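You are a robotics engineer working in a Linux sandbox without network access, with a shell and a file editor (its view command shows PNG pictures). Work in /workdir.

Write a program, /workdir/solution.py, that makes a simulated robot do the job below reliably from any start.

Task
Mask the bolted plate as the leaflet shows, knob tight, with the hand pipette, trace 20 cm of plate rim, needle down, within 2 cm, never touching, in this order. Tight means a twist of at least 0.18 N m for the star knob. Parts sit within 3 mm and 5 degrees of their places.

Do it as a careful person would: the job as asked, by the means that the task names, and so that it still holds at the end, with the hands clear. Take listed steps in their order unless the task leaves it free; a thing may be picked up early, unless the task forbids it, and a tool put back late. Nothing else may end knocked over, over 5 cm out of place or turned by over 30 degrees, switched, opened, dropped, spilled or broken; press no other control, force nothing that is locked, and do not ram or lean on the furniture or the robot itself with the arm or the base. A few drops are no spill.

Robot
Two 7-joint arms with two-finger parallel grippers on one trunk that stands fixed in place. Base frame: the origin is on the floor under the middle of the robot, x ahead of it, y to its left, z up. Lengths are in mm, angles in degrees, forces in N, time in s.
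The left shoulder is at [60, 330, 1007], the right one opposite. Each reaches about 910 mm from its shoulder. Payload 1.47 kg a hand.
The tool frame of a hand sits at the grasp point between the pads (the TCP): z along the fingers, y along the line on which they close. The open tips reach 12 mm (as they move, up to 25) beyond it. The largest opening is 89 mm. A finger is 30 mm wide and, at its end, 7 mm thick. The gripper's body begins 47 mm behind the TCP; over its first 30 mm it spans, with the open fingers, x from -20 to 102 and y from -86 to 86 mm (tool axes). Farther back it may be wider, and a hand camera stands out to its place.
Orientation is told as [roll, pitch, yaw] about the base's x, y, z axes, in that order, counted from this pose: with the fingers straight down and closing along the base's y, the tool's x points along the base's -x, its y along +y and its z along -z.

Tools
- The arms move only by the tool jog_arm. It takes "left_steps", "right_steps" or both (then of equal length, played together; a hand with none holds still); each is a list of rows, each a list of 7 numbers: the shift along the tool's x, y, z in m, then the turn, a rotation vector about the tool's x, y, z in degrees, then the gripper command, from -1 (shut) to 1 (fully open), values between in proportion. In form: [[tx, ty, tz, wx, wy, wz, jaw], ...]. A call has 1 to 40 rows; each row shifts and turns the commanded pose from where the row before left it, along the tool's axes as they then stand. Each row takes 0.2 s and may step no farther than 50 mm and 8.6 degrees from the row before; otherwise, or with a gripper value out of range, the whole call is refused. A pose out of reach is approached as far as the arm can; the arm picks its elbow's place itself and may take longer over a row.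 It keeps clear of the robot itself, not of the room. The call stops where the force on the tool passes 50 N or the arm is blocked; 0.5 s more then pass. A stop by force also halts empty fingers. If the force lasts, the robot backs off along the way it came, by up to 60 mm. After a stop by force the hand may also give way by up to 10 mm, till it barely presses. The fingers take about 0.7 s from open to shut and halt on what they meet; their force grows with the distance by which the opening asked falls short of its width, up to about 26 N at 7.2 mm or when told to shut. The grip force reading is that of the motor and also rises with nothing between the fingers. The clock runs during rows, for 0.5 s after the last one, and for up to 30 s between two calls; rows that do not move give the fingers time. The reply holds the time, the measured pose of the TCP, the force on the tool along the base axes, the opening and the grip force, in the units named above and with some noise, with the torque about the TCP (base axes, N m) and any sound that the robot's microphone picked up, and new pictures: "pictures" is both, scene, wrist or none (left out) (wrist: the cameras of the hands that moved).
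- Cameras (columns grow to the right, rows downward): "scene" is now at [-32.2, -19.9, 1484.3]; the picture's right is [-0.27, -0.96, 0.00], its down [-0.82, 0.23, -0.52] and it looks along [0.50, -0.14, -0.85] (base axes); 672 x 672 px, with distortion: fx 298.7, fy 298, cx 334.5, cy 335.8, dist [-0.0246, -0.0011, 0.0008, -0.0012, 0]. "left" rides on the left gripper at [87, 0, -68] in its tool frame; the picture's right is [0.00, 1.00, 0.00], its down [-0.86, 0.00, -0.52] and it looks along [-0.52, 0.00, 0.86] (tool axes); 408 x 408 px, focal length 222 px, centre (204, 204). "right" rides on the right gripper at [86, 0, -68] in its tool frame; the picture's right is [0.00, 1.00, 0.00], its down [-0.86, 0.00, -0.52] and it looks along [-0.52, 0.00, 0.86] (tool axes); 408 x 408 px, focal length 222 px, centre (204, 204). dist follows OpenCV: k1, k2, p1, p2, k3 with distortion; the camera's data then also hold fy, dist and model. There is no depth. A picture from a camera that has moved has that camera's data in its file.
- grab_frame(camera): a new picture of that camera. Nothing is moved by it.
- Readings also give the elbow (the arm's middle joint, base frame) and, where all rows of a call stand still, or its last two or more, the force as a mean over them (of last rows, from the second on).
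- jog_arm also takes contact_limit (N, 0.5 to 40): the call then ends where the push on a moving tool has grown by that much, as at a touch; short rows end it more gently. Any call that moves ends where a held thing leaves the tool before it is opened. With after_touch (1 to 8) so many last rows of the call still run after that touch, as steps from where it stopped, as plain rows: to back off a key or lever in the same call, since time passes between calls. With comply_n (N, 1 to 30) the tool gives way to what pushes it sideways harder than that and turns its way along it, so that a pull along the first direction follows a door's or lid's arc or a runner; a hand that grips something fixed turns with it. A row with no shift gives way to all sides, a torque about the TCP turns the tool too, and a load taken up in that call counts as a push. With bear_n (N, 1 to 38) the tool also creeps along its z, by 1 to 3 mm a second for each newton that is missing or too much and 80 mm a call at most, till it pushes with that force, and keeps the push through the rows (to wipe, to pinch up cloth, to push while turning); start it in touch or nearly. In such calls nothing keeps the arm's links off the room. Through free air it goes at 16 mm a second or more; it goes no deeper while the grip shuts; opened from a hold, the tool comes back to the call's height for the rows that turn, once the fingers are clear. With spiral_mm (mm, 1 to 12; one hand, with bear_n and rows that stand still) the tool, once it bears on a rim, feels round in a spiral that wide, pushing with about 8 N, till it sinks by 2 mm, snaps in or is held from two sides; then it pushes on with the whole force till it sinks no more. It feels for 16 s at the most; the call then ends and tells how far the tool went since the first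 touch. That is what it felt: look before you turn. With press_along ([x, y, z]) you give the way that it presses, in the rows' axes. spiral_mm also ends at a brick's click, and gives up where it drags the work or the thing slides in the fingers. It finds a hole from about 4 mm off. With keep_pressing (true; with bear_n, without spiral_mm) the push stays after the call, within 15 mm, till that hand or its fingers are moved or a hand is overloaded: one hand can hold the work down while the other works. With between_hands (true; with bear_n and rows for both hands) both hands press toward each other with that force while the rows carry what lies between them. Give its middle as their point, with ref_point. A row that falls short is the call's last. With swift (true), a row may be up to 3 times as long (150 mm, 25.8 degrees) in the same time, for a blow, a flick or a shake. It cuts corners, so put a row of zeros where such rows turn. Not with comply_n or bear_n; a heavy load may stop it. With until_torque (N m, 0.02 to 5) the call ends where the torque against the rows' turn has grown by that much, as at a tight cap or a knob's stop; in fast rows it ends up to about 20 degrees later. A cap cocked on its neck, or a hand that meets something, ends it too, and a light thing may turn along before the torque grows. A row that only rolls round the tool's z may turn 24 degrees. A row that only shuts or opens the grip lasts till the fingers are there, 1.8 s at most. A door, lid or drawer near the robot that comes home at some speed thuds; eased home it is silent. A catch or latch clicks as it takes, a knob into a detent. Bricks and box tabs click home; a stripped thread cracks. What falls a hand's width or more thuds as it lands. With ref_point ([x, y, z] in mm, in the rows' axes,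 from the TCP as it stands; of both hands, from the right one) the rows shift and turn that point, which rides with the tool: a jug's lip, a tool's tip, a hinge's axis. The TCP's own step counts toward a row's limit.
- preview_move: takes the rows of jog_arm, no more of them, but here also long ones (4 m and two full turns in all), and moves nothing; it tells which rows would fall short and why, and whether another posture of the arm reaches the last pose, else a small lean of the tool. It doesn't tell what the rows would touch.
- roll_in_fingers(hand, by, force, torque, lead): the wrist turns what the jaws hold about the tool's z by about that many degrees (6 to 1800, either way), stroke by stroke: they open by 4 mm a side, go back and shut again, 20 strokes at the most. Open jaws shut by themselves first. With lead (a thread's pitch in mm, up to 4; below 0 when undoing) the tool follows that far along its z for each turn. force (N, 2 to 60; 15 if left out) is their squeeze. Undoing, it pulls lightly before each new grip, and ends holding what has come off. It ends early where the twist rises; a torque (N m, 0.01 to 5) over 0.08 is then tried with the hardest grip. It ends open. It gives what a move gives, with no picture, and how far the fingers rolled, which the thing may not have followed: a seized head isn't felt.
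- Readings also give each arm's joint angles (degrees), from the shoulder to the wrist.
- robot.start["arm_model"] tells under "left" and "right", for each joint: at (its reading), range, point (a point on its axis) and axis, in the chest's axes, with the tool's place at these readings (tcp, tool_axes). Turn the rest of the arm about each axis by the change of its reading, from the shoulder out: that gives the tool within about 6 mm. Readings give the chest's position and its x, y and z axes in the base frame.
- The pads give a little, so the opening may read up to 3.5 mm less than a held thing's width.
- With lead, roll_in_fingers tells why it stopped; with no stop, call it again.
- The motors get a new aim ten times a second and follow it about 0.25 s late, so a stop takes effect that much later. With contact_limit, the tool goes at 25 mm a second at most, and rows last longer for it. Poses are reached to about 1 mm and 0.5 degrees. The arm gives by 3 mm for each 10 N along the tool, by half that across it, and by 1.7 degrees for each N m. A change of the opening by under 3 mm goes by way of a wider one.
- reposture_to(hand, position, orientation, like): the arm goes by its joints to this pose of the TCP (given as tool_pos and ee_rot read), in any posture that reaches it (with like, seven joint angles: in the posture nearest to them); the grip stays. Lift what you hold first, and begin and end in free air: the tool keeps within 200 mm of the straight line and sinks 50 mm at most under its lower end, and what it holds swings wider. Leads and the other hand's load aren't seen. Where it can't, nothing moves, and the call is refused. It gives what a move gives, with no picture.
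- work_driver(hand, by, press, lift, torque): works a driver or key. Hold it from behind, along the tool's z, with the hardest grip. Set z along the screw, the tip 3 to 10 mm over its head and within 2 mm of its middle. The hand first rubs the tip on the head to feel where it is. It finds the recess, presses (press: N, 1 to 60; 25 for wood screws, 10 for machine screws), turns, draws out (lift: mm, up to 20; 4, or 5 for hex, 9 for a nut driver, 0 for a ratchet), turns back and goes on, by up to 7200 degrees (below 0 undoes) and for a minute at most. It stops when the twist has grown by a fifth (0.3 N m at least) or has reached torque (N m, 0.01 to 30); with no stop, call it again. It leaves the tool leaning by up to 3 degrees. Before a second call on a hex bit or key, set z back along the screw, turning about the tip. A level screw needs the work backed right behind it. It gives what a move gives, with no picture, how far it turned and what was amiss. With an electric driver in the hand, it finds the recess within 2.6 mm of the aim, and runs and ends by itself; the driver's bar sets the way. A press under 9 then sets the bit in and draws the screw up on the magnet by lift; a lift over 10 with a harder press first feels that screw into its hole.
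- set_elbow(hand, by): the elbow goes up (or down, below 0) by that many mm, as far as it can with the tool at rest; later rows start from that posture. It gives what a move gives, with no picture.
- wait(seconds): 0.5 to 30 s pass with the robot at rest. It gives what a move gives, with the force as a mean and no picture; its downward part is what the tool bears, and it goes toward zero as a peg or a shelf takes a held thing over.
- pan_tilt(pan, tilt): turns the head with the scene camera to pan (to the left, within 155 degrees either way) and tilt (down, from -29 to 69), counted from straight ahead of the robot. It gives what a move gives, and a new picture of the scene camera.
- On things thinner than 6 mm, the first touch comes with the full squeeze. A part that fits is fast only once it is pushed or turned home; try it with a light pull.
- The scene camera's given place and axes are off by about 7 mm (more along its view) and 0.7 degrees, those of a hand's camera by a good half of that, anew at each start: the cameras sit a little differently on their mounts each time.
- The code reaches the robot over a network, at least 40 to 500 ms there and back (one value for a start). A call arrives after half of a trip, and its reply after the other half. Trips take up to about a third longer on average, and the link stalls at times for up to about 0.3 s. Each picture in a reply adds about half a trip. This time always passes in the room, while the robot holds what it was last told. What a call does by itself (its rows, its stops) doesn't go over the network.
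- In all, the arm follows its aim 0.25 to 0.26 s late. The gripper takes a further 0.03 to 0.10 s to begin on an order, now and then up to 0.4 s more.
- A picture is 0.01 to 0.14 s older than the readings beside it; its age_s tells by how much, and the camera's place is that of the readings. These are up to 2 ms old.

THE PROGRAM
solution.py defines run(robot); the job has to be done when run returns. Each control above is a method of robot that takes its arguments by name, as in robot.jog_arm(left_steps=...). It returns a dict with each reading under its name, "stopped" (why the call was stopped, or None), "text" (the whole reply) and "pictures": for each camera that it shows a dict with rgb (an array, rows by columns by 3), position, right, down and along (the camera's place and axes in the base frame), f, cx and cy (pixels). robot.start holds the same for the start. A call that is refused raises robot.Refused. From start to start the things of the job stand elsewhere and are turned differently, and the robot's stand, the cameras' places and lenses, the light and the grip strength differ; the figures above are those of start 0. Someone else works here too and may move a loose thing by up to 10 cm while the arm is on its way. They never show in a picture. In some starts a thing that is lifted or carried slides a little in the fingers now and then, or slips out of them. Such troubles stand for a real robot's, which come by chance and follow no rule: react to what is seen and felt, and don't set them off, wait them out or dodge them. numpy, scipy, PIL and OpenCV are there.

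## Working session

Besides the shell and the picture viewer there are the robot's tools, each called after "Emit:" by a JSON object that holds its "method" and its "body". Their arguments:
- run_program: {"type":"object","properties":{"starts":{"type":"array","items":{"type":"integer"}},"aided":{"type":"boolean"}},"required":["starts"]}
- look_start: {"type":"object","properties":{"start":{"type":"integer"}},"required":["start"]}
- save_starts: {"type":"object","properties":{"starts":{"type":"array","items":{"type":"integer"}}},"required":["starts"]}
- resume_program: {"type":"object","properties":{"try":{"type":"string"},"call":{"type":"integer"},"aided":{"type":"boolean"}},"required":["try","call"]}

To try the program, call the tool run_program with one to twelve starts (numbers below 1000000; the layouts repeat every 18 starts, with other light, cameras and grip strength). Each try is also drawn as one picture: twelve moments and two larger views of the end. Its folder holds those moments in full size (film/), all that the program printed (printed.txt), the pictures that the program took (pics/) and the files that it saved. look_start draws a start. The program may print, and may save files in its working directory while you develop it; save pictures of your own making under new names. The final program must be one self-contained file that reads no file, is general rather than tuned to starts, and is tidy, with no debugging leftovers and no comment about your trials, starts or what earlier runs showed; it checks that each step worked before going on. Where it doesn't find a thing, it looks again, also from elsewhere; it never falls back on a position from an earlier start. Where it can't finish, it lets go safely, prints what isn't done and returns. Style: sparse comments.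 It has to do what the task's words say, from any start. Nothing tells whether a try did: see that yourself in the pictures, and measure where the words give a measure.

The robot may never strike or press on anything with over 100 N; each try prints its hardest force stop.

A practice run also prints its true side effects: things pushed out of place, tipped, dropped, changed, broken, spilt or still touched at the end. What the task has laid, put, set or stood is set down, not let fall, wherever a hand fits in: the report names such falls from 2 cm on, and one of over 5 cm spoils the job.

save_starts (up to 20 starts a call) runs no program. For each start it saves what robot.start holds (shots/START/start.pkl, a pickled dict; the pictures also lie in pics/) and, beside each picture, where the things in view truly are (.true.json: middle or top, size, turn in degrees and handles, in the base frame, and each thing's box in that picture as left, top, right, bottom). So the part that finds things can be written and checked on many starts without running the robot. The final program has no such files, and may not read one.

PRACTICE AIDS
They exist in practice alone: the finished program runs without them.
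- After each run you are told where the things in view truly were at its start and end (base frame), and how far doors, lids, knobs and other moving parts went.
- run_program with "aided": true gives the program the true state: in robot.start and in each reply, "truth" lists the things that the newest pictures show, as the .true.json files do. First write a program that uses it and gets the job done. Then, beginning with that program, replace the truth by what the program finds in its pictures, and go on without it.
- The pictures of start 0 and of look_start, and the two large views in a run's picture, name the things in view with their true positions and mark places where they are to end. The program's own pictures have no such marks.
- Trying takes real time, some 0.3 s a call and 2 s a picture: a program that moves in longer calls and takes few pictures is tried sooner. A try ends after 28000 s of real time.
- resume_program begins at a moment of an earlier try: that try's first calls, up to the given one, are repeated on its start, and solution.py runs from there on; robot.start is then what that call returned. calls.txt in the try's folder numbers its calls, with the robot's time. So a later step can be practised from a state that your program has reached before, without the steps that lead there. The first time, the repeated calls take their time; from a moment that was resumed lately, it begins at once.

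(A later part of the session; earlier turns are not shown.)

```bash
cd /workdir && cat src/c_vision.py src/d_arm.py
```

```text
# Vision

Fit = namedtuple("Fit", "pose borne mount")


class View:
    """A picture with its camera, corrected by what is known of the camera's mount."""

    def __init__(self, picture, mount=np.eye(4)):
        self.picture, self.mount = picture, mount
        self.rgb = picture["rgb"].astype(np.float32)
        told = shift(*picture["position"])
        told[:3, :3] = np.transpose([picture[axis] for axis in ("right", "down", "along")])
        self.pose = told @ mount
        self.focal = np.array([picture["f"], picture.get("fy", picture["f"])])
        self.centre = np.array([picture["cx"], picture["cy"]]) - 0.5
        self.dist = np.array(picture.get("dist", np.zeros(5)), float)
        self.blind = np.zeros(self.rgb.shape[:2], np.float32)

    def covered(self, solid):
        pixels = self.project(solid).clip(-9000, 9000).round().astype(np.int32)
        return cv2.fillConvexPoly(np.zeros_like(self.blind), cv2.convexHull(pixels), 1.0)

    def without(self, solids, beyond=None):
        """The same view, blind where the solids cover it, and beyond one more."""
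        view = View(self.picture, self.mount)
        masks = [self.blind, *map(self.covered, solids)]
        view.blind = np.max(masks if beyond is None else masks + [1 - self.covered(beyond)], 0)
        return view

    def project(self, points, nudge=np.eye(4)):
        local = carry(inv(self.pose @ nudge), points)
        x, y = (local[..., i] / np.maximum(local[..., 2], 5.0) for i in (0, 1))
        k1, k2, p1, p2, k3 = self.dist
        r = np.minimum(x * x + y * y, 3.0)
        gain = 1 + r * (k1 + r * (k2 + r * k3))
        bent = (x * gain + 2 * p1 * x * y + p2 * (r + 2 * x * x),
                y * gain + 2 * p2 * x * y + p1 * (r + 2 * y * y))
        return np.stack(bent, -1) * self.focal + self.centre

    def shows(self, pixels):
        inside = ((pixels > 3) & (pixels < np.array(self.blind.shape[::-1]) - 4)).all(-1)
        return inside & (sample(self.blind, pixels) < 0.01)

    def tone(self, colour):
        tone = self.rgb @ np.array(TONES[colour], np.float32)
        if colour == "black":  # lettering and glints are closed over
            return cv2.morphologyEx(tone, cv2.MORPH_CLOSE, np.ones((5, 5)))
        return tone

    def purity(self, colour):
        """Like tone, but its contrasts do not depend on the light."""
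        tone = np.log(self.rgb + 12) @ np.array(TONES[colour], np.float32)
        if colour == "black" and not self.blind.all():
            return np.clip(tone - np.median(tone[self.blind == 0]), -0.4, 1)
        return tone


def sample(image, pixels):
    return map_coordinates(image, [pixels[..., 1], pixels[..., 0]], order=1, mode="nearest")


def lattice(corners, cell, pad=0):
    low, high = np.min(corners, 0), np.max(corners, 0)
    axes = [low[i] + cell * np.arange(-pad, int((high[i] - low[i]) / cell) + pad + 1) for i in (0, 1)]
    return np.stack(np.meshgrid(*axes, [0.0], indexing="ij"), -1)[:, :, 0]


def within(polygon, points):
    faces = ConvexHull(np.asarray(polygon)[:, :2]).equations
    return (points[..., :2] @ faces[:, :2].T + faces[:, 2] < 1e-6).all(-1)


def search(view, part, height, region, count, purity=None):
    """The level poses in a convex region at which a part's colour stands out, the best first."""
    size = norm(part.around, axis=1).max()
    cell = np.clip(size / 50, 3, 8)
    pad = int(size / cell) + 2
    plan, wide = lattice(region, cell), lattice(region, cell, pad)
    rows, columns = plan.shape[:2]
    purity = cv2.GaussianBlur(view.purity(part.colour) if purity is None else purity, (0, 0), 0.8)

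    @lru_cache(None)
    def layer(z):
        pixels = view.project(wide + [0, 0, height + z])
        seen = view.shows(pixels)
        return np.float32([sample(purity, pixels) * seen, seen])

    def mean(probes):
        total = np.zeros((2, rows, columns), np.float32)
        for x, y, z in probes:
            i, j = pad + round(x / cell), pad + round(y / cell)
            total += layer(2 * cell * round(z / cell / 2))[:, i:i + rows, j:j + columns]
        return total[0] / np.maximum(total[1], 1), total[1] / len(probes)

    best, yaws = np.zeros((2, rows, columns))
    for yaw in part.yaws:
        (inner, seen), (outer, framed) = (mean(carry(turn(z=yaw), probes))
                                          for probes in (part.inside, part.around))
        share = np.minimum(seen, framed)
        score = (inner - outer) * np.sqrt(share) * (share > 0.3)
        yaws[score > best] = yaw
        best = np.maximum(best, score)
    best *= within(region, plan)
    poses = []
    while len(poses) < count and best.max() > part.contrast:
        peak = np.unravel_index(best.argmax(), best.shape)
        poses.append(shift(*plan[peak][:2], height) @ turn(z=yaws[peak]))
        best[norm(plan - plan[peak], axis=-1) < 0.6 * size + 10] = 0
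    return poses


def inset(polygon, margin):
    centre, sides, angle = cv2.minAreaRect(np.float32(polygon))
    return cv2.boxPoints((centre, np.subtract(sides, 2 * margin), angle)).astype(float)


def tabletop(view, plate):
    """How much each pixel looks like the green table round the plate, from 0 to 1."""
    hues = cv2.blur(np.dstack([view.purity("green"), view.purity("blue")]), (3, 3))
    grey, around = (np.transpose([sample(hues[..., i], view.project(carry(plate, points)))
                                  for i in (0, 1)])
                    for points in (circle(70, 30, 40), circle(330, 0, 90)))
    table = np.median(around[np.argsort(around[:, 0])[-40:]], 0)
    tolerance = 0.5 * norm(table - np.median(grey, 0))
    return np.exp(-(norm(hues - table, axis=-1) / tolerance) ** 4).astype(np.float32)


def outline(view, solids, pose, spacing=2.5):
    """Points on the visible outline of convex solids, with their outward normals in the picture."""
    points, normals, owners, hulls = [], [], [], []
    for number, solid in enumerate(solids):
        pixels = view.project(carry(pose, solid))
        a = cv2.convexHull(pixels.astype(np.float32), returnPoints=False)[:, 0]
        b = np.roll(a, -1)
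        sides = pixels[b] - pixels[a]
        lengths = norm(sides, axis=1) + 1e-9
        outward = sides[:, ::-1] * [1, -1] / lengths[:, None]
        ends = np.r_[0, np.cumsum(lengths)]
        along = np.arange(0, ends[-1], np.clip(spacing, ends[-1] / 200, ends[-1] / 16))
        k = np.searchsorted(ends[:-1], along, "right") - 1
        share = ((along - ends[k]) / lengths[k])[:, None]
        points.append(solid[a[k]] * (1 - share) + solid[b[k]] * share)
        normals.append(outward[k])
        owners.append(np.full(len(k), number))
        hulls.append((outward, (outward * pixels[a]).sum(1)))
    points, normals, owners = np.vstack(points), np.vstack(normals), np.concatenate(owners)
    pixels = view.project(carry(pose, points))
    keep = view.shows(pixels) & view.shows(pixels + 2 * normals)
    for number, (outward, offsets) in enumerate(hulls):
        keep &= (owners == number) | (((pixels + normals) @ outward.T - offsets).max(1) > 0.5)
    return points[keep], normals[keep]


def edges(view, tone, solids, pose, reach):
    """Pairs outline points with the nearby places where the tone falls off."""
    points, normals = outline(view, solids, pose)
    pixels = view.project(carry(pose, points))
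    offsets = np.arange(-reach - 2, reach + 2.01, 0.25)
    profile = sample(tone, pixels[:, None] + normals[:, None] * offsets[:, None])
    fall = -4 * gaussian_filter1d(profile, 3, axis=1, order=1, mode="nearest")
    peak = (fall * np.exp(-0.5 * (offsets / (reach + 1)) ** 2)).argmax(1)
    strength = fall[np.arange(len(peak)), peak]
    near = abs(offsets - offsets[peak][:, None]) < 2.6
    weight = np.maximum(fall - 0.5 * strength[:, None], 0) * near + 1e-9
    found = (weight * offsets).sum(1) / weight.sum(1)
    good = (strength > 2.0) & (abs(found) <= reach)
    places = pixels + normals * found[:, None]
    return points[good], places[good], normals[good], len(points)


def fit_outline(views, part, pose, freedom, slack=(0,) * 6, reaches=(8, 4, 2.5)):
    """Fits a part's pose to pictures, and tells what share of its outline they bear out.

    freedom is the likely error of the pose in its six own axes, slack that of the camera's mount.
    """
    scale = np.r_[freedom, slack].astype(float)
    free = np.flatnonzero(scale)
    tones = [view.tone(part.colour) for view in views]

    def poses(state):
        change = np.zeros(12)
        change[free] = state * scale[free]
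        return pose @ step(change[:6]), step(change[6:])

    def misses(state):
        trial, nudge = poses(state)
        return np.concatenate([
            ((view.project(carry(trial, points), nudge) - places) * normals).sum(1)
            for view, (points, places, normals, _) in zip(views, pairs)])

    state = np.zeros(len(free))
    for reach in reaches:
        trial, nudge = poses(state)
        pairs = [edges(view, tone, part.solids, view.pose @ inv(view.pose @ nudge) @ trial, reach)
                 for view, tone in zip(views, tones)]
        state = least_squares(lambda s: np.r_[misses(s), 0.3 * s], state, f_scale=reach / 4,
                              loss="soft_l1" if reach > 4 else "cauchy", max_nfev=20).x
    borne = np.exp(-0.5 * misses(state) ** 2).sum() / max(sum(pair[3] for pair in pairs), 12)
    trial, nudge = poses(state)
    return Fit(trial, borne, nudge)


# The arms

OPEN = 89.0
FOREARM_REACH, WRIST_BACK, WRIST_OFFSET = 640.0, 247.0, 76.0


class Rig:
    """The robot, with its latest readings and all that it has heard."""

    def __init__(self, robot):
        self.robot = robot
        self.readings = dict(robot.start)
        self.sounds = []

    def call(self, tool, **arguments):
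        try:
            reply = getattr(self.robot, tool)(**arguments)
        except self.robot.Refused as refusal:
            raise Trouble(f"{tool} was refused: {refusal}") from refusal
        self.readings.update(reply)
        self.sounds += re.findall("snap|click|pop|crack|thud", str(reply.get("heard")))
        return reply

    def picture(self, camera):
        return self.call("grab_frame", camera=camera)["pictures"][camera]


class Arm:
    def __init__(self, rig, side):
        self.rig, self.side = rig, side
        self.sign = 1 if side == "left" else -1
        joint = rig.readings["arm_model"][side]["point"][0]
        self.shoulder = np.add(rig.readings["chest position"], joint)
        self.opening = self.gap
        self.mount = np.eye(4)
        self.plate = None
        self.load, self.grip = None, None

    def reading(self, name):
        return np.array(self.rig.readings[f"{self.side}_{name}"], float)

    @property
    def pose(self):
        pose = shift(*self.reading("tool_pos"))
        pose[:3, :3] = Rotation.from_euler("xyz", self.reading("ee_rot"), degrees=True).as_matrix()
        return pose @ turn(y=180)

    @property
    def gap(self):
        return float(self.reading("finger_gap"))

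    def stance(self, pose):
        """A pose as radius, bearing and height about the shoulder, lean, and twist of the wrist."""
        offset = pose[:3, 3] - self.shoulder
        lean = swing(-pose[:3, 2])
        twist = wrap(heading((inv(lean) @ pose)[:, 0]) - heading(offset))
        return np.r_[norm(offset[:2]), heading(offset), pose[2, 3],
                     difference(np.eye(4), lean)[3:5], twist]

    def pose_at(self, stance):
        radius, bearing, z, lean_x, lean_y, twist = stance
        place = shift(*polar(radius, bearing, z) + self.shoulder * [1, 1, 0])
        return place @ turn(lean_x, lean_y) @ turn(z=bearing + twist) @ HELD

    def strain(self, pose):
        """How awkward a pose is for the arm; infinite where it cannot take it."""
        flange = carry(pose, [0, 0, -WRIST_BACK]) - self.shoulder
        along = flange @ pose[:3, 2]
        stretch = np.hypot(along, np.sqrt(flange @ flange - along ** 2) - WRIST_OFFSET)
        twist = abs(self.stance(pose)[5])
        if not 120 < stretch < FOREARM_REACH or twist > 160:
            return np.inf
        return (max(stretch - 540, 220 - stretch, 0) / 35) ** 2 + (twist / 95) ** 4

    def cloud(self, pose):
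        load = [carry(self.grip, self.load.cloud)] if self.load else []
        return carry(pose, np.vstack([*hand_clouds(round(self.gap)), *load]))

    def bringing(self, pose):
        """The tool pose that puts the held thing at this pose."""
        return pose @ inv(self.grip)

    def height_over(self, seat):
        return (inv(seat) @ self.pose @ self.grip)[2, 3]

    def solids(self):
        fingers, body = hand_solids(self.gap)
        return [carry(self.pose, solid) for solid in fingers + body[:1]]

    def look(self):
        return View(self.rig.picture(self.side), self.mount).without(self.solids())

    def jog(self, moves, **options):
        jaw = float(np.clip(2 * self.opening / OPEN - 1, -1, 1))
        rows = [[*map(float, np.r_[np.divide(move[:3], 1000), move[3:]]), jaw] for move in moves]
        reply = self.rig.call("jog_arm", **{self.side + "_steps": rows}, **options)
        if self.load and self.gap < self.load.width - 4:
            part, self.load = self.load, None
            raise Dropped(f"the {part.name} slipped out of the fingers")
        return reply

    def follow(self, poses, stride=40.0, **options):
        """Goes through the poses, and tells why it stopped short, if it did."""
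        moves = []
        for before, after in zip([self.pose, *poses], poses):
            whole = difference(before, after)
            count = int(max(norm(whole[:3]) / stride, norm(whole[3:]) / min(stride, 8))) + 1
            for n in range(count):
                moves.append(difference(step(whole * n / count), step(whole * (n + 1) / count)))
        for first in range(0, len(moves), 40):
            stopped = self.jog(moves[first:first + 40], **options)["stopped"]
            if stopped:
                return stopped
        return None

    def move(self, *poses, stride=40.0, **options):
        """Goes through free air."""
        stopped = self.follow(poses, stride, **options)
        if not stopped and distance(self.pose, poses[-1]) > 6:
            stopped = self.follow(poses[-1:], stride, **options)
        if stopped or distance(self.pose, poses[-1]) > 6:
            raise Trouble(f"the {self.side} hand fell short: {stopped or 'out of reach'}")

    def set_opening(self, opening):
        if opening != self.opening:
            self.opening = opening
            self.jog([np.zeros(6)])

    def release(self):
        part, self.load = self.load, None
        self.set_opening(part.width + 10)

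    def sweep(self, start, end):
        """Poses that lead from one stance to another, round the shoulder."""
        trial = [self.pose_at(stance) for stance in np.linspace(start, end, 6)]
        moves = np.array([difference(*pair) for pair in zip(trial, trial[1:])])
        rows = 5 * max(norm(moves[:, :3], axis=1).max() / 38, norm(moves[:, 3:], axis=1).max() / 7.6)
        return [self.pose_at(stance) for stance in np.linspace(start, end, int(rows) + 2)]
```

```bash
cd /workdir && cat src/e_bench.py; cat dev/wrap.py dev/build.sh
```

```text
# The bench

class Bench:
    """What is known of the table and the things on it."""

    def __init__(self):
        self.plate = self.leaflet = None
        self.top = WORKSPACE
        self.loose = {part: [] for part in COUNTS}
        self.fitted = []

    @property
    def height(self):
        return TABLE if self.plate is None else self.plate[2, 3]

    def find_fixtures(self, view):
        for pose in search(view, PLATE, TABLE, WORKSPACE, 3):
            fit = fit_outline([view], PLATE, pose, (8, 8, 0, 0, 0, 4), reaches=(3, 2))
            if fit.borne > 0.6:
                self.plate = fit.pose
                self.find_furniture(view)
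                return True
        return False

    def find_furniture(self, view):
        table = tabletop(view, self.plate)
        plan = lattice(WORKSPACE, 5) + [0, 0, self.height]
        pixels = view.project(plan)
        mask = np.uint8((sample(table, pixels) > 0.5) & view.shows(pixels))
        _, patches = cv2.connectedComponents(cv2.morphologyEx(mask, cv2.MORPH_OPEN, np.ones((7, 7))))
        points = plan[(patches > 0) & (np.bincount(patches.ravel())[patches] > 1500)][:, :2]
        if len(points) > 5000:
            self.top = inset(points, 5)
        light = np.log(view.rgb.mean(-1) + 12)
        paper = 1 - table + np.clip(light - np.median(light[table > 0.5]), 0, 0.7)
        view = view.without([carry(self.plate, PLATE_HULL)])
        found = search(view, LEAFLET, self.height, inset(self.top, 90), 1, paper)
        self.leaflet = found[0] if found else self.leaflet

    def obstacles(self, but=None):
        clouds = [carry(self.plate, PLATE_CLOUD)]
        if self.leaflet is not None:
            clouds.append(carry(self.leaflet, EASEL_CLOUD))
        things = [(part, pose) for part, poses in self.loose.items() for pose in poses]
        clouds += [carry(pose, part.cloud) for part, pose in things + self.fitted if pose is not but]
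        return cKDTree(np.vstack(clouds))

    def beside_fixtures(self, view):
        solids = [carry(self.plate, PLATE_HULL)]
        if self.leaflet is not None:
            solids.append(carry(self.leaflet, EASEL))
        corners = np.c_[self.top, np.full(len(self.top), self.height)]
        border = np.linspace(corners, np.roll(corners, 1, 0), 20).reshape(-1, 3)
        return view.without(solids, beyond=border)

    def spot(self, view, part, region, count):
        """The poses of the parts of one kind that rest in a region, the surest first."""
        poses = []
        for rough in search(view, part, self.height + part.rest, region, count + 3):
            if len(poses) < count and within(self.top, rough[:3, 3]):
                fit = refine([view], part, rough)
                apart = all(distance(fit.pose, pose) > 15 for pose in poses)
                if apart and fit.borne > (0.5 if part is PIPETTE else 0.65):
                    poses.append(fit.pose)
        return poses

    def notice(self, view, region):
        """Brings the loose things in a region up to date, and returns those that it sees."""
        view = self.beside_fixtures(view)
        seen = {}
        for part, total in COUNTS.items():
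            count = total - sum(kind is part for kind, _ in self.fitted)
            seen[part] = self.spot(view, part, region, count) if count else []
            hidden = [pose for pose in self.loose[part]
                      if all(distance(pose, other) > 25 for other in seen[part])
                      and not (within(region, pose[:3, 3])
                               and view.shows(view.project(carry(pose, part.cloud))).all())]
            self.loose[part] = (seen[part] + hidden)[:count]
            if part is PIPETTE:
                view = view.without([carry(pose, part.solids[0]) for pose in seen[part]])
        return seen

    def take(self, part, pose):
        self.loose[part] = [other for other in self.loose[part] if other is not pose]


def around(point, radius):
    return (circle(radius, 0, 8) + point)[:, :2]


def refine(views, part, pose):
    scale = views[0].focal[0] / distance(views[0].pose, pose)
    reaches = np.maximum(np.array([7, 3, 1.5]) * scale, 2.5)
    freedom = (6, 6, 0, 0, 0, 10 * (part in (KNOB, PIPETTE)))
    fits = [fit_outline(views, part, pose @ turn(z=yaw), freedom, reaches=reaches)
            for yaw in ((0, 20, 40) if part is KNOB else (0,))]
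    return max(fits, key=lambda fit: fit.borne)


def clearance(obstacles, points, enough=25.0):
    return min(obstacles.query(points, distance_upper_bound=enough)[0].min(), enough)




# ---- development wrapper ----
import pickle as _pickle, time as _time
np.set_printoptions(suppress=True, linewidth=200, precision=1)
_run = run
class _Proxy:
    def __init__(s, r): s.r = r; s.start = r.start; s.Refused = r.Refused; s.n = 0; s.st = dict(r.start); s.log = open('log.txt', 'w'); s.truth = None
    def __getattr__(s, name):
        def f(**k):
            o = getattr(s.r, name)(**k); s.st.update(o)
            if name == 'grab_frame':
                c = k['camera']; s.truth = o.get('truth')
                _pickle.dump(dict(pic=o['pictures'][c], truth=o.get('truth'), st={a: b for a, b in s.st.items() if a not in ('pictures', 'truth', 'text')}), open(f'v_{s.n:03d}_{c}.pkl', 'wb'))
                print('PIC', s.n, c, file=s.log); s.n += 1
            else:
                h = k.get('hand') or ('left' if 'left_steps' in k else 'right')
                rows = k.get(h + '_steps', [])
                print(name, h[0], len(rows), {a: b for a, b in k.items() if 'steps' not in a and a != 'hand'} or '', 't', s.st['time_s'], s.st[h + '_tool_pos'], s.st[h + '_ee_rot'], 'F', s.st[h + '_force'], 'gap', s.st[h + '_finger_gap'], 'q', [round(q) for q in s.st[h + '_joint angles']], o.get('heard') or '', o.get('stopped') or '', file=s.log)
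            s.log.flush()
            return o
        return f
def run(robot):
    global PROXY
    PROXY = _Proxy(robot); t = _time.process_time()
    try: _run(PROXY)
    finally: print('cpu', round(_time.process_time() - t), 'sim', PROXY.st['time_s'], 'pics', PROXY.n)
def note(*a):
    print(f"[{PROXY.n}]", *a, file=PROXY.log); PROXY.log.flush()
def _true(part, near):
    t = [t for t in PROXY.truth or [] if part.name.split()[-1] in t['name']]
    return min(t, key=lambda t: norm(t['centre'] - near)) if t else None
_MID = dict(disc=[0, 0, 11], knob=[0, 0, 11.5], bung=[0, 0, 6], pipette=[-48.5, 0, 0])
def check(tag, part, pose, *a):
    c = carry(pose, _MID[part.name.split()[-1]]); t = _true(part, c)
    note(' ', tag, part.name, c, t and f"err {c - t['centre']}", *[round(x, 1) for x in a])
def held(arm, fit):
    m = _MID[arm.load.name.split()[-1]]; c = carry(arm.pose @ arm.grip, m); t = _true(arm.load, c)
    d = difference(arm.pose @ arm.grip, fit.pose)
    note('  gauge', d[[0, 2, 4]], round(fit.borne, 2), 'gap', arm.gap, t and f"true {(arm.pose @ arm.grip)[:3, :3].T @ (t['centre'] - c)} tilt {t['tilt']} vs {np.degrees(np.arccos(np.clip((arm.pose @ arm.grip)[2, 2 if arm.load is not PIPETTE else 0], -1, 1))):.1f}")
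cd /workdir; if [ "$1" = final ]; then cat src/*.py | grep -v "# DEV$" > solution.py; else cat src/*.py dev/wrap.py $1 > solution.py; fi; python3 -c "import solution"; rm -rf __pycache__
```

```bash
cd /workdir && cat src/f_job.py
```

```text
# The job

Plan = namedtuple("Plan", "cost arm pose")
HOVER = 55.0
KNOB_TWIST = 0.3
TRACE = np.arange(45, 126, 2.5)


def cheapest(plans):
    return min(plans, key=lambda plan: plan.cost, default=Plan(np.inf, None, None))


def effort(arm, pose, opening, obstacles):
    """The cost of coming in along the tool to a pose; infinite if the hand does not fit."""
    cost = arm.strain(pose) + arm.strain(pose @ shift(z=-HOVER))
    if cost == np.inf:
        return cost
    blades, rest = (min(clearance(obstacles, carry(pose @ shift(z=-back), points), enough)
                        for back in (0, 20, 45))
                    for points, enough in zip(hand_clouds(round(opening)), (12, 25)))
    if blades < 2 or rest < 5:
        return np.inf
    return cost + (12 - blades) ** 2 / 15 + (25 - rest) ** 2 / 40


class Job:
    def __init__(self, robot):
        self.rig = Rig(robot)
        self.arms = [Arm(self.rig, side) for side in ("left", "right")]
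        self.active = None
        self.bench = Bench()
        self.head_mount = np.eye(4)

    @property
    def ready(self):
        return [arm for arm in self.arms if arm.plate is not None]

    # Getting about

    def fly(self, arm, goal, stride=40.0):
        """Goes up as far as needed, across and down to a pose."""
        start, end = arm.stance(arm.pose), arm.stance(goal)
        obstacles = None if self.bench.plate is None else self.bench.obstacles()
        for height in self.bench.height + np.arange(0, 361, 20):
            start[2], end[2] = max(start[2], height), max(end[2], height)
            poses = arm.sweep(start, end)
            if obstacles and all(clearance(obstacles, arm.cloud(pose), 30) == 30 for pose in poses):
                break
        arm.move(*poses, goal, stride=stride)

    def park(self, arm):
        parking = arm.pose_at((380, arm.sign * 65, 1080, 0, 0, 0))
        if distance(arm.pose, parking) > 30:
            self.fly(arm, parking)

    def travel(self, arm, goal, stride=40.0):
        for other in self.arms:
            if other is not arm:
                self.park(other)
        self.active = arm
        self.fly(arm, goal, stride)

    # Looking

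    def overlook(self):
        for arm in self.arms:
            self.park(arm)
        view = View(self.rig.picture("scene"), self.head_mount)
        return view.without([solid for arm in self.arms for solid in arm.solids()])

    def viewpoint(self, arm, target, away, twist=0, lean=(0, 0)):
        """A pose from which the hand's camera sees a point; lean is outward and to the left."""
        bearing = heading(target - arm.shoulder)
        obstacles = self.bench.obstacles()
        for extra, farther in itertools.product((0, -10, -20, -30), (0, 40, 80)):
            pose = (shift(*target) @ turn(z=bearing) @ turn(-lean[1], lean[0] + extra)
                    @ turn(z=twist) @ shift(z=away + farther) @ HELD)
            if arm.strain(pose) < 6 and clearance(obstacles, arm.cloud(pose), 40) == 40:
                return pose
        return None

    def calibrate(self, arm):
        """Measures the plate, and the mount of a hand's camera, from several sides."""
        target = carry(self.bench.plate, [70, 0, 45])
        stations = [self.viewpoint(arm, target, 135, twist, lean) for twist, lean in
                    ((-110, (0, 0)), (-50, (-25, 0)), (0, (0, 22)), (50, (0, -22)), (110, (0, 0)))]
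        stations = [pose for pose in stations if pose is not None]
        if len(stations) < 4:
            return
        views = []
        for pose in stations:
            self.travel(arm, pose)
            views.append(arm.look())
        for plate in search(views[0], PLATE, self.bench.height, around(self.bench.plate[:3, 3], 70), 2):
            fit = fit_outline(views, PLATE, plate, (10, 10, 3, 0, 0, 4), (4, 4, 4, 0.5, 0.5, 0.5),
                              reaches=(12, 8, 5, 3, 2))
            note('calib', arm.side, round(fit.borne, 2), fit.pose[:3, 3], round(heading(fit.pose[:, 0]), 2), difference(np.eye(4), fit.mount))  # DEV
            if fit.borne > 0.6:
                arm.mount = arm.mount @ fit.mount
                arm.plate = self.bench.plate = fit.pose
                return

    def survey(self):
        view = self.overlook()
        if not self.bench.find_fixtures(view):
            raise Trouble("the plate was not found")
        rough = self.bench.plate
        for arm in self.arms:
            self.calibrate(arm)
        if not self.ready:
            raise Trouble("the plate could not be measured")
        mount = inv(view.pose) @ self.bench.plate @ inv(rough) @ view.pose
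        self.head_mount = mount @ fit_outline([View(view.picture, mount)], PLATE, self.bench.plate,
                                              (0,) * 6, (8, 8, 15, 0.7, 0.7, 0.7), (3, 2)).mount
        view = View(view.picture, self.head_mount)
        self.bench.find_furniture(view)
        self.bench.notice(view, self.bench.top)

    def inspect(self, point, away=170, radius=220):
        """Looks at the table round a point with the nearer hand, and returns what it sees."""
        for arm in sorted(self.ready, key=lambda arm: norm(point - arm.shoulder)
                          - 200 * (arm is self.active)):
            pose = self.viewpoint(arm, point, away)
            if pose is not None:
                self.travel(arm, pose)
                return self.bench.notice(arm.look(), around(point, radius))
        return {}

    def locate(self, part):
        """Finds a loose part with a hand's camera, looking ever wider for it."""
        def leads():
            yield from [pose[:3, 3] for pose in self.bench.loose[part]]
            self.bench.notice(self.overlook(), self.bench.top)
            yield from [pose[:3, 3] for pose in self.bench.loose[part]]
            spots = carry(self.bench.plate, polar(360, np.array([75, 112, -112, -75, 45, -45]), 0))
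            yield from sorted(spots, key=lambda spot: abs(spot[1] - beside))

        beside = self.bench.plate[1, 3] + (-1000 if part.colour == "black" else 1000)
        for point in leads():
            if self.inspect(point).get(part):
                return
        raise Trouble(f"no loose {part.name} was found")

    # Handling

    def plan_seat(self, arm, part, seat, grip):
        """The best way to turn a round part for its seat."""
        obstacles = self.bench.obstacles()
        seats = [seat @ turn(z=spin) for spin in range(0, 360, 15)]
        return cheapest(Plan(effort(arm, pose @ inv(grip), part.width + 10, obstacles), arm, pose)
                        for pose in seats)

    def plan_grasp(self, part, pose, errands):
        obstacles = self.bench.obstacles(but=pose)
        plans = []
        for spin, lean in itertools.product(part.spins, part.leans):
            grasp = pose @ turn(z=spin) @ turn(x=lean) @ shift(z=part.grip_height) @ HELD
            lowest = min(carry(grasp, hand_clouds(round(gap))[0])[:, 2].min()
                         for gap in (part.width, part.opening))
            grasp = grasp @ shift(z=min(lowest - self.bench.height - 4, 0))
            plans += [Plan(effort(arm, grasp, part.opening, obstacles) + (lean / 10) ** 2 + errand
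                           + 3 * (arm is not self.active), arm, grasp)
                      for arm, errand in errands.items() if errand < np.inf]
        return cheapest(plans)

    def fetch(self, part, seat=None):
        """Picks up a loose part with a hand that can take it to its seat on the plate."""
        grip = shift(z=part.grip_height) @ HELD
        errands = {arm: 0 if seat is None else self.plan_seat(arm, part, arm.plate @ seat, grip).cost
                   for arm in self.ready}
        sure = part.colour != "black"
        for _ in range(6):
            if not (sure and self.bench.loose[part]):
                self.locate(part)
            plans = [(self.plan_grasp(part, pose, errands), pose) for pose in self.bench.loose[part]]
            (cost, arm, grasp), pose = min(plans, key=lambda entry: entry[0].cost)
            sure = cost < np.inf
            note('plan', part.name, arm and arm.side, round(cost, 1), pose[:3, 3], arm and arm.stance(grasp))  # DEV
            if not sure:
                continue
            arm.opening = part.opening
            self.travel(arm, grasp @ shift(z=-HOVER))
            view = arm.look()
            seen = self.bench.notice(view, around(pose[:3, 3], 150))[part]
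            sure = bool(seen)
            seen = [other for other in seen if distance(other, pose) < 12]
            if not seen:
                continue
            pose = seen[0]
            cost, _, better = self.plan_grasp_near(arm, part, pose, grasp)
            check('seen', part, pose, cost)  # DEV
            if cost < np.inf and self.grasp(arm, part, pose, better):
                return arm
        raise Trouble(f"the {part.name} could not be picked up")

    def plan_grasp_near(self, arm, part, pose, grasp):
        """A planned grasp, moved to where the part is now seen."""
        if len(part.spins) > 6:
            spins = [heading((inv(pose) @ grasp)[:, 0])]
        else:
            spins = [min(part.spins, key=lambda spin: abs(
                wrap(spin - heading((inv(pose) @ grasp)[:, 0]))))]
        return self.plan_grasp(replace(part, spins=spins), pose, {arm: 0})

    def grasp(self, arm, part, pose, grasp):
        arm.move(grasp @ shift(z=-HOVER + 10), grasp @ shift(z=-32), stride=10)
        blocked = arm.follow([grasp @ shift(z=-8)], 5, contact_limit=6) or arm.follow(
            [grasp], 4, contact_limit=6)
        if not blocked:
            arm.set_opening(0.0)
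        if blocked or abs(arm.gap - part.width) > 3:
            note('grasp failed', blocked, arm.gap)  # DEV
            arm.set_opening(part.opening)
            arm.move(arm.pose @ shift(z=-HOVER), stride=15)
            return False
        x, _, z = (inv(arm.pose) @ pose)[:3, 3]
        arm.load, arm.grip = part, shift(x, 0, z) @ HELD
        arm.origin = arm.pose
        self.bench.take(part, pose)
        self.gauge(arm)
        self.lift(arm)
        return True

    def lift(self, arm):
        """Raises the load, going away from the plate if the rim is in the way."""
        obstacles = self.bench.obstacles()
        first = arm.pose @ shift(z=-14)
        outward = heading(first[:3, 3] - self.bench.plate[:3, 3])

        def path(away):
            aside = shift(*polar(away, outward, 0)) @ first
            return [first] + [shift(z=z) @ aside for z in range(0, 91, 10)]

        away = max((0, 15, 30, 45), key=lambda away: min(
            clearance(obstacles, arm.cloud(pose), 12) for pose in path(away)[1:]))
        arm.move(*path(away)[:6], stride=12)
        return away

    def gauge(self, arm):
        """Measures where the load sits between the fingers."""
        view = arm.look()
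        fit = fit_outline([view], arm.load, arm.pose @ arm.grip, (3, 0, 3, 0, 5, 0), reaches=(8, 4, 3))
        held(arm, fit)  # DEV

    def present(self, arm, seat, stand_off):
        """Brings the load to just over its seat, and returns the seat as the load is turned."""
        cost, _, seat = self.plan_seat(arm, arm.load, arm.plate @ seat, arm.grip)
        if cost == np.inf:
            raise Trouble(f"there is no room to put the {arm.load.name} in")
        self.travel(arm, arm.bringing(seat @ shift(z=stand_off + 40)))
        arm.move(arm.bringing(seat @ shift(z=stand_off + 14)), stride=10)
        self.gauge(arm)
        self.line_up(arm, seat, stand_off)
        return seat

    def line_up(self, arm, seat, stand_off):
        for _ in range(3):
            for extra in (7, 3, 0):
                arm.move(arm.bringing(seat @ shift(z=stand_off + extra)), stride=4)
            miss = (inv(seat) @ arm.pose @ arm.grip)[:2, 3]
            note('  lined', miss)  # DEV
            if norm(miss) < 0.8:
                break

    def press(self, arm, seat, depth, force):
        """Goes in to a height over the seat or to a touch, and returns the height reached."""
        arm.follow([arm.bringing(seat @ shift(z=depth))], 1.5, contact_limit=force)
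        note('  press', force, (inv(seat) @ arm.pose @ arm.grip)[:3, 3], self.rig.sounds[-1:], arm.pose[:3, :3].T @ arm.reading('force'))  # DEV
        return arm.height_over(seat)

    def feel_in(self, arm, seat, force, width):
        arm.jog(np.zeros((3, 6)), bear_n=force, spiral_mm=width)
        note('  feel', (inv(seat) @ arm.pose @ arm.grip)[:3, 3], self.rig.sounds[-1:])  # DEV
        return arm.height_over(seat)

    def leave(self, arm, pose):
        part = arm.load
        arm.release()
        self.bench.fitted.append((part, pose))
        arm.move(arm.pose @ shift(z=-HOVER), stride=12)

    # The steps

    def fit_disc(self):
        place = STUD @ shift(z=DISC_SEAT)
        arm = self.fetch(DISC, place)
        seat = self.present(arm, place, STUD_TOP - DISC_SEAT + 4)
        height = self.press(arm, seat, -4, 5)
        if height > 3:
            height = self.feel_in(arm, seat, 8, 5)
        if abs(height) > 3:
            raise Trouble("the disc did not go down the stud")
        self.leave(arm, seat)

    def fit_knob(self):
        place = STUD @ shift(z=KNOB_SEAT)
        arm = self.fetch(KNOB, place)
        seat = self.present(arm, place, STUD_TOP - KNOB_SEAT + 4)
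        start = THREAD_START - KNOB_SEAT
        height = self.press(arm, seat, start - 3, 8)
        if height > start + 2.5:
            height = self.feel_in(arm, seat, 8, 4)
        if height > start + 2.5:
            raise Trouble("the knob did not find the thread")
        for _ in range(4):
            reply = self.rig.call("roll_in_fingers", hand=arm.side, by=1200, lead=1.25, torque=KNOB_TWIST)
            note('  roll', reply.get('fingers rolled'), reply['stopped'], (inv(seat) @ arm.pose @ arm.grip)[:3, 3])  # DEV
            if reply["stopped"]:
                break
        self.leave(arm, seat)

    def fit_bung(self, part, ring):
        arm = self.fetch(part, ring)
        seat = self.present(arm, ring, 13)
        self.rig.sounds.clear()
        height = self.press(arm, seat, -3, 9)
        if self.rig.sounds[-1:] != ["snap"] and height > 7:
            height = self.feel_in(arm, seat, 10, 4)
        if self.rig.sounds[-1:] != ["snap"]:
            height = self.press(arm, seat, -5, 16)
        if self.rig.sounds[-1:] != ["snap"]:
            raise Trouble("a bung did not click")
        self.leave(arm, seat)

    def trace(self):
        arm = self.fetch(PIPETTE)
        obstacles = self.bench.obstacles()
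        tips = carry(arm.plate, rim(arm.sign * TRACE, 3, 11))

        def pose_for(tip, facing):
            return arm.bringing(shift(*tip) @ turn(z=facing) @ turn(y=-90) @ shift(*-NEEDLE_TIP))

        def cost(facing):
            poses = [pose_for(tip, facing) for tip in tips[::4]]
            room = min(clearance(obstacles, carry(pose, hand_clouds(34)[1]), 50) for pose in poses)
            return max(map(arm.strain, poses)) + (50 - room) ** 2 / 40

        facing = min(-arm.sign * np.array([90, 75, 105, 60]), key=cost)
        note('facing', facing, cost(facing))  # DEV
        self.travel(arm, pose_for(tips[0] + [0, 0, 45], facing), 25)
        self.gauge(arm)
        for first in range(0, len(tips) - 1, 8):
            arm.move(*[pose_for(tip, facing) for tip in tips[first:first + 9]], stride=10)
            self.gauge(arm)
        arm.move(shift(z=45) @ arm.pose, stride=15)
        self.travel(arm, arm.origin @ shift(z=-HOVER), 25)
        arm.move(arm.origin @ shift(z=-12), stride=12)
        arm.follow([arm.origin @ shift(z=4)], 2, contact_limit=5)
        rest = arm.pose @ arm.grip
        arm.release()
        self.bench.loose[PIPETTE] = [rest]
        arm.move(arm.pose @ shift(z=-HOVER), stride=12)


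def run(robot):
    job = Job(robot)
    job.survey()
    job.fit_disc()
    job.fit_knob()
    for number, ring in enumerate(RINGS):
        job.fit_bung(RED if number < 5 else GREEN, ring)
    job.trace()
    job.overlook()
```

```bash
cd /workdir && cut -c1-220 runs/010_start3/log.txt | tail -22; echo; cut -c1-220 runs/010_start11/log.txt | tail -14
```

```text
PIC 7 right
jog_arm r 11  t 64.8 [614.9, -52.2, 908.8] [21.7, -0.2, -157.9] F [0.2, 0.5, -0.8] gap 88.8 q [26, 37, 12, 77, -29, 75, 24]  
PIC 8 right
jog_arm r 11  t 68.2 [654.7, -146.7, 910.7] [-14.5, 17.0, -110.2] F [-0.3, 0.2, -0.2] gap 88.8 q [-13, 40, 33, 78, 1, 70, -59]  
PIC 9 right
jog_arm r 11  t 71.5 [632.2, -100.3, 917.7] [-0.3, -0.1, -48.1] F [0.6, -0.1, -0.6] gap 88.8 q [-5, 36, 37, 82, -22, 70, -97]  
PIC 10 right
[11] calib right 0.96 [ 563.7 -100.5  740. ] 0.45 [ 0.2 -2.1 -0.4 -0.2  0.  -0.1]
[11] plan disc left 11.1 [700.7 200.4 740. ] [653.7 -11.4 770.    0.    0.   -3.6]
jog_arm r 28  t 85.3 [219.7, -672.3, 1079.0] [-0.1, 0.1, 115.1] F [0.4, 0.4, 0.8] gap 88.8 q [-61, -20, -3, 118, -1, 81, 1]  
jog_arm l 27  t 92.0 [703.4, 201.7, 823.1] [-0.2, 0.3, 164.9] F [-0.1, 0.2, -0.5] gap 54.1 q [157, -61, -122, 73, -51, 72, 20]  
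PIC 11 left
[12]   seen disc [701.6 202.6 751. ] err [-0.4  0.6 -0. ] 2.6
jog_arm l 3  t 94.6 [699.9, 204.1, 802.0] [-0.1, -0.2, 164.9] F [-0.1, -0.1, 0.3] gap 54.1 q [157, -62, -123, 74, -52, 71, 21]  
jog_arm l 5 {'contact_limit': 6} t 96.2 [701.1, 201.9, 777.7] [-0.1, -0.1, 165.4] F [0.4, 0.5, 0.5] gap 54.1 q [158, -64, -124, 74, -54, 69, 22]  
jog_arm l 2 {'contact_limit': 6} t 97.3 [700.3, 203.5, 770.9] [0.4, 0.0, 164.9] F [-0.2, 0.0, 0.2] gap 54.1 q [157, -65, -124, 74, -54, 68, 21]  
jog_arm l 1  t 98.6 [700.7, 203.3, 770.8] [0.3, 0.4, 164.9] F [-0.7, -0.3, 0.7] gap 31.3 q [157, -65, -124, 75, -54, 67, 21]  
PIC 12 left
[13]   gauge [1.2 1.1 0.1] 0.75 gap 31.3 true [1.3 0.4 0. ] tilt 0 vs 0.5
jog_arm l 7  t 101.3 [702.5, 203.2, 824.6] [0.4, 0.4, 164.8] F [0.0, -0.4, -1.0] gap 31.3 q [156, -61, -121, 73, -52, 73, 20]  
jog_arm l 12  t 105.8 [617.2, -20.8, 898.1] [0.1, 0.0, 132.6] F [0.0, 0.3, -0.4] gap 31.3 q [175, -75, -90, 64, -76, 97, 13]  
jog_arm l 3  t 106.7 [616.3, -22.0, 897.5] [0.1, 0.1, 132.6] F [-0.5, -0.3, -1.4] gap 31.3 q [175, -75, -90, 64, -76, 97, 13]  

PIC 12 left
[13] plan disc left 1.0 [673.3 265.8 739.5] [616.7  -6.  769.5   0.    0.    6. ]
jog_arm l 5  t 98.8 [672.6, 263.4, 823.3] [0.1, -0.2, 180.0] F [-0.8, -0.1, 0.2] gap 54.1 q [145, -56, -120, 86, -50, 68, 33]  
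PIC 13 left
[14]   seen disc [673.6 265.4 750.5] err [ 0.6 -0.6 -0.5] 0.0
jog_arm l 3  t 101.2 [674.1, 266.2, 801.7] [0.1, -0.2, 179.9] F [0.2, 0.1, 0.0] gap 54.1 q [145, -58, -121, 86, -52, 67, 34]  
jog_arm l 5 {'contact_limit': 6} t 102.7 [673.8, 266.7, 777.8] [-0.3, 0.2, 179.9] F [-0.1, -1.0, 0.3] gap 54.3 q [146, -58, -124, 87, -53, 63, 34]  
jog_arm l 3 {'contact_limit': 6} t 103.9 [673.7, 265.7, 769.1] [0.2, 0.2, 180.0] F [-0.5, 0.5, -0.2] gap 54.1 q [146, -59, -124, 87, -53, 62, 34]  
jog_arm l 1  t 105.3 [673.6, 265.7, 769.2] [0.2, 0.2, 180.0] F [-0.5, 0.0, -0.6] gap 31.8 q [146, -59, -124, 87, -53, 62, 34]  
PIC 14 left
[15]   gauge [0.2 1.1 0.5] 0.84 gap 31.8 true [-0.6  0.4  0.5] tilt 0 vs 0.3
jog_arm l 7  t 107.7 [673.2, 266.1, 822.5] [0.2, 0.1, 180.0] F [0.1, -0.4, -0.7] gap 31.8 q [145, -55, -120, 86, -50, 68, 33]  
jog_arm l 19  t 113.2 [495.2, -88.5, 938.0] [0.1, -0.2, 132.8] F [-0.6, 0.2, -0.8] gap 31.8 q [176, -66, -90, 80, -66, 94, 29]  
jog_arm l 3  t 114.0 [493.0, -90.4, 935.1] [-0.1, 0.2, 132.4] F [-0.7, 0.1, -0.9] gap 31.8 q [175, -66, -90, 81, -66, 94, 30]  
```

```bash
cd /workdir && grep '^\[' runs/010_start0/log.txt | cut -c1-150
```

```text
[6] calib left 0.96 [ 412.7 -149.8  739.3] -0.29 [ 1.2  1.2 -8.1  0.  -0.3  0.2]
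[11] calib right 0.96 [ 413.1 -149.6  739.6] 0.07 [ 0.5 -3.3  0.3 -0.1 -0.1 -0. ]
[11] plan disc left 3.9 [495.9 216.8 739.6] [450.3 -14.6 769.6   0.    0.   -0.4]
[12]   seen disc [494.5 218.7 750.6] err [-0.5 -0.3 -0.4] 0.0
[13]   gauge [-0.6  1.2  0.3] 0.89 gap 30.2 true [ 0.7 -0.5  0.4] tilt 0 vs 0.2
[14]   gauge [-0.3  0.8  0.6] 0.78 gap 30.2 true [ 0.5 -0.1  0.2] tilt 0 vs 0.2
[14]   lined [-0.4  0.2]
[14]   press 5 [0.4 0.7 0.3] [] [0.8 0.3 0.5]
[17] plan knob left inf [ 430.3 -432.8  739.6] [847.9 -64.1 772.6   0.    0.   64.1]
[20] plan knob left inf [ 430.2 -432.1  739.6] [847.3 -64.1 772.6   0.    0.  121.1]
[24] plan knob right 0.0 [ 416.6 -608.8  739.6] [452.6 -38.  772.6   0.    0.   17.7]
[25]   seen knob [ 415.9 -609.1  751.1] err [-0.1  0.9 -0.9] 0.0
[25] grasp failed None 0.1
[25] plan knob right 0.0 [ 415.9 -609.1  739.6] [452.3 -38.1 772.6   0.    0.   17.2]
[26] plan knob right 0.0 [ 474.4 -625.3  739.6] [508.8 -35.5 772.6   0.    0.    9.1]
[27]   seen knob [ 474.2 -625.4  751.1] err [-0.8  0.6 -0.9] 0.0
[28]   gauge [ 0.7  0.4 -0.7] 0.67 gap 33.4 true [0.5 0.3 0.9] tilt 1 vs 0.0
[29]   gauge [ 1.   0.1 -1.1] 0.83 gap 33.4 true [1.1 0.4 0.9] tilt 1 vs 0.2
[29]   lined [-0.7 -0.3]
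[29]   press 8 [-0.9 -0.4  7.5] [] [-0.7 -0.5  0.2]
[29]   roll 1050.0 None [ 0.2 -0.1  3.7]
[29]   roll 900.0 None [ 0.2 -0.5  0.9]
[29]   roll 234.0 the twist at the wrist rose to the torque asked for [ 0.1 -0.5 -0.8]
[29] plan red bung right 2.1 [272.9 232.7 755.6] [601.5  69.3 785.1   0.    0.    5.7]
[30]   seen red bung [270.2 234.4 761.6] err [-0.8  0.4 -0.4] 0.0
[31]   gauge [0.2 1.5 4.4] 0.97 gap 13.6 true [-0.4  0.3  1.4] tilt 0 vs 0.2
[32]   gauge [12.  11.7  4.9] 0.68 gap 13.6 true [0.1 0.1 1.1] tilt 24 vs 23.6
[32]   lined [-0.3  0.1]
[32]   press 9 [ 0.5 -0.7  0.1] ['snap'] [0.7 0.5 0.7]
[32] plan red bung right 2.0 [271.4 186.  755.6] [557.5  67.7 785.1   0.    0.    7.3]
[33]   seen red bung [270.9 186.2 761.6] err [-1.1  0.2 -0.4] 0.2
[34]   gauge [1.1 1.9 3.6] 0.97 gap 13.4 true [ 0.8 -0.4  1.4] tilt 1 vs 0.3
[35]   gauge [5.7 5.2 4.6] 0.53 gap 13.4 true [ 0.7 -0.3  0.3] tilt 23 vs 22.6
[35]   lined [ 0.2 -0.4]
[35]   press 9 [-0.7 -0.7 -0.1] ['snap'] [1.1 1.  0.5]
[35] plan red bung right 2.2 [318.1 235.8 755.6] [621.7  65.5 785.1   0.    0.   24.5]
[36]   seen red bung [317.8 235.3 761.6] err [-0.2  0.3 -0.4] 0.1
[37]   gauge [2.  3.4 6.6] 0.91 gap 13.9 true [-0.3  0.2  1.4] tilt 1 vs 0.3
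[38]   gauge [9.  9.3 2.7] 0.7 gap 13.9 true [-0.2 -0.2  1.2] tilt 22 vs 22.5
[38]   lined [-0.1  0. ]
[38]   press 9 [ 0.2 -0.5  0. ] ['snap'] [-0.5  0.7 -1.1]
[38] plan red bung right 3.7 [268.4 282.6 755.6] [647.   71.2 785.1   0.    0.    3.8]
[39]   seen red bung [268.1 282.4 761.6] err [-0.9  0.4 -0.4] 1.9
[40]   gauge [0.  0.4 0.9] 0.91 gap 13.5 true [-0.5  0.4  0.4] tilt 0 vs 0.4
[41]   gauge [1.4 2.1 1.8] 0.84 gap 13.5 true [0.4 0.2 1.3] tilt 20 vs 20.2
[41]   lined [-0.8 -0.9]
[41]   lined [-0.4  0.1]
[41]   press 9 [-0.1 -0.9  0.3] ['snap'] [1.8 1.8 0.3]
[41] plan red bung right 6.1 [316.3 283.5 755.6] [664.8  67.3 785.1   0.    0.   22.7]
[42]   seen red bung [316.3 283.4 761.6] err [-0.7  0.4 -0.4] 4.4
[43]   gauge [-0.6  0.2  2.7] 0.96 gap 14.2 true [-0.4 -0.1  0.4] tilt 0 vs 0.4
[44]   gauge [11.3 10.2 -1.2] 0.52 gap 14.2 true [-0.7  0.4  1.1] tilt 21 vs 20.4
[44]   lined [-0.2 -0.2]
[44]   press 9 [ 0.7 -0.4  0.3] ['snap'] [ 3.5 -1.1  1.2]
[44] plan green bung right 2.8 [318.4 186.7 755.6] [577.6  63.4 785.1   0.    0.  -33.4]
[45]   seen green bung [317.8 187.8 761.6] err [-1.2  0.8 -0.4] 0.0
[46]   gauge [-0.1  0.9  2.9] 0.91 gap 16.7 true [0.3 0.3 1.4] tilt 0 vs 0.3
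[47]   gauge [ 2.1  3.9 10.1] 0.89 gap 16.7 true [0.2 0.2 0.7] tilt 45 vs 45.3
[47]   lined [-0.1 -0.1]
[47]   press 9 [-0.8 -1.1 -0.1] ['snap'] [-1.4  1.8 -1.1]
[47] plan green bung right 2.8 [366.1 188.9 755.6] [602.3  59.5 785.1   0.    0.    0.5]
[48]   seen green bung [365.8 188.6 761.6] err [-1.2 -0.4 -0.4] 0.0
[49]   gauge [0.7 2.2 7.3] 0.97 gap 17.0 true [ 0.5 -0.4  0.4] tilt 0 vs 0.0
[50]   gauge [0.8 3.7 8.9] 0.88 gap 17.0 true [-0.5  0.2  1.1] tilt 45 vs 45.1
[50]   lined [0.1 0. ]
[50]   press 9 [ 0.2 -0.3 -0.2] ['snap'] [ 1.2 -0.5 -0. ]
[50] plan green bung right 3.3 [364.8 237.  755.6] [643.6  61.7 785.1   0.    0.   -1.7]
[51]   seen green bung [364.7 236.8 761.6] err [-1.3 -0.2 -0.4] 1.5
[52]   gauge [0.2 0.8 3.4] 0.92 gap 17.0 true [ 0.3 -0.3  0.4] tilt 0 vs 0.4
[53]   gauge [1.8 3.1 9.8] 0.86 gap 17.0 true [-0.4 -0.   0. ] tilt 24 vs 23.6
[53]   lined [0.2 1. ]
[53]   lined [-0.3  0.2]
[53]   press 9 [-0.3 -1.1  0.4] ['snap'] [ 0.5  1.2 -0.2]
[53] plan green bung left 7.2 [363.8 285.2 755.6] [307.   -8.4 785.1   0.    0.   -6.6]
[54]   seen green bung [362.7 285.  761.6] err [-1.3  0.  -0.4] 0.0
[55]   gauge [-1.6 -1.1  5.9] 0.98 gap 16.4 true [ 1.2 -0.   0.4] tilt 0 vs 0.2
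[56]   gauge [0.8 1.7 7.1] 0.93 gap 16.4 true [1.  0.2 1.4] tilt 23 vs 23.1
[56]   lined [-0.5  0.3]
[56]   press 9 [-0.4  1.5 -0.1] ['snap'] [-2.5 -2.7 -0.3]
[57] plan pipette right 4.8 [ 391.2 -443.6  756.6] [352.6 -20.1 775.6  22.   -0.   20. ]
[58]   seen pipette [ 342.5 -443.1  756.6] err [-0.5  0.9 -0.4] 4.8
[59]   gauge [0.8 2.5 1.9] 0.62 gap 34.2 true [ 1.6 -0.3  3.9] tilt 90 vs 89.9
[59] facing 60 0.3742815299537019
[60]   gauge [ 1.3  2.3 -0.4] 0.72 gap 34.2 true [ 1.8 -0.1  4.4] tilt 0 vs 0.2
[61]   gauge [1.1 1.6 0.4] 0.65 gap 34.2 true [1.8 0.3 3.7] tilt 0 vs 0.3
[62]   gauge [1.3 2.  0.2] 0.67 gap 34.2 true [ 1.4 -0.1  3.2] tilt 0 vs 0.3
[63]   gauge [0.9 1.2 2.3] 0.59 gap 34.2 true [2.  0.2 3.3] tilt 1 vs 0.4
[64]   gauge [1.  1.8 1.2] 0.67 gap 34.2 true [1.9 0.7 3.6] tilt 0 vs 0.3
```

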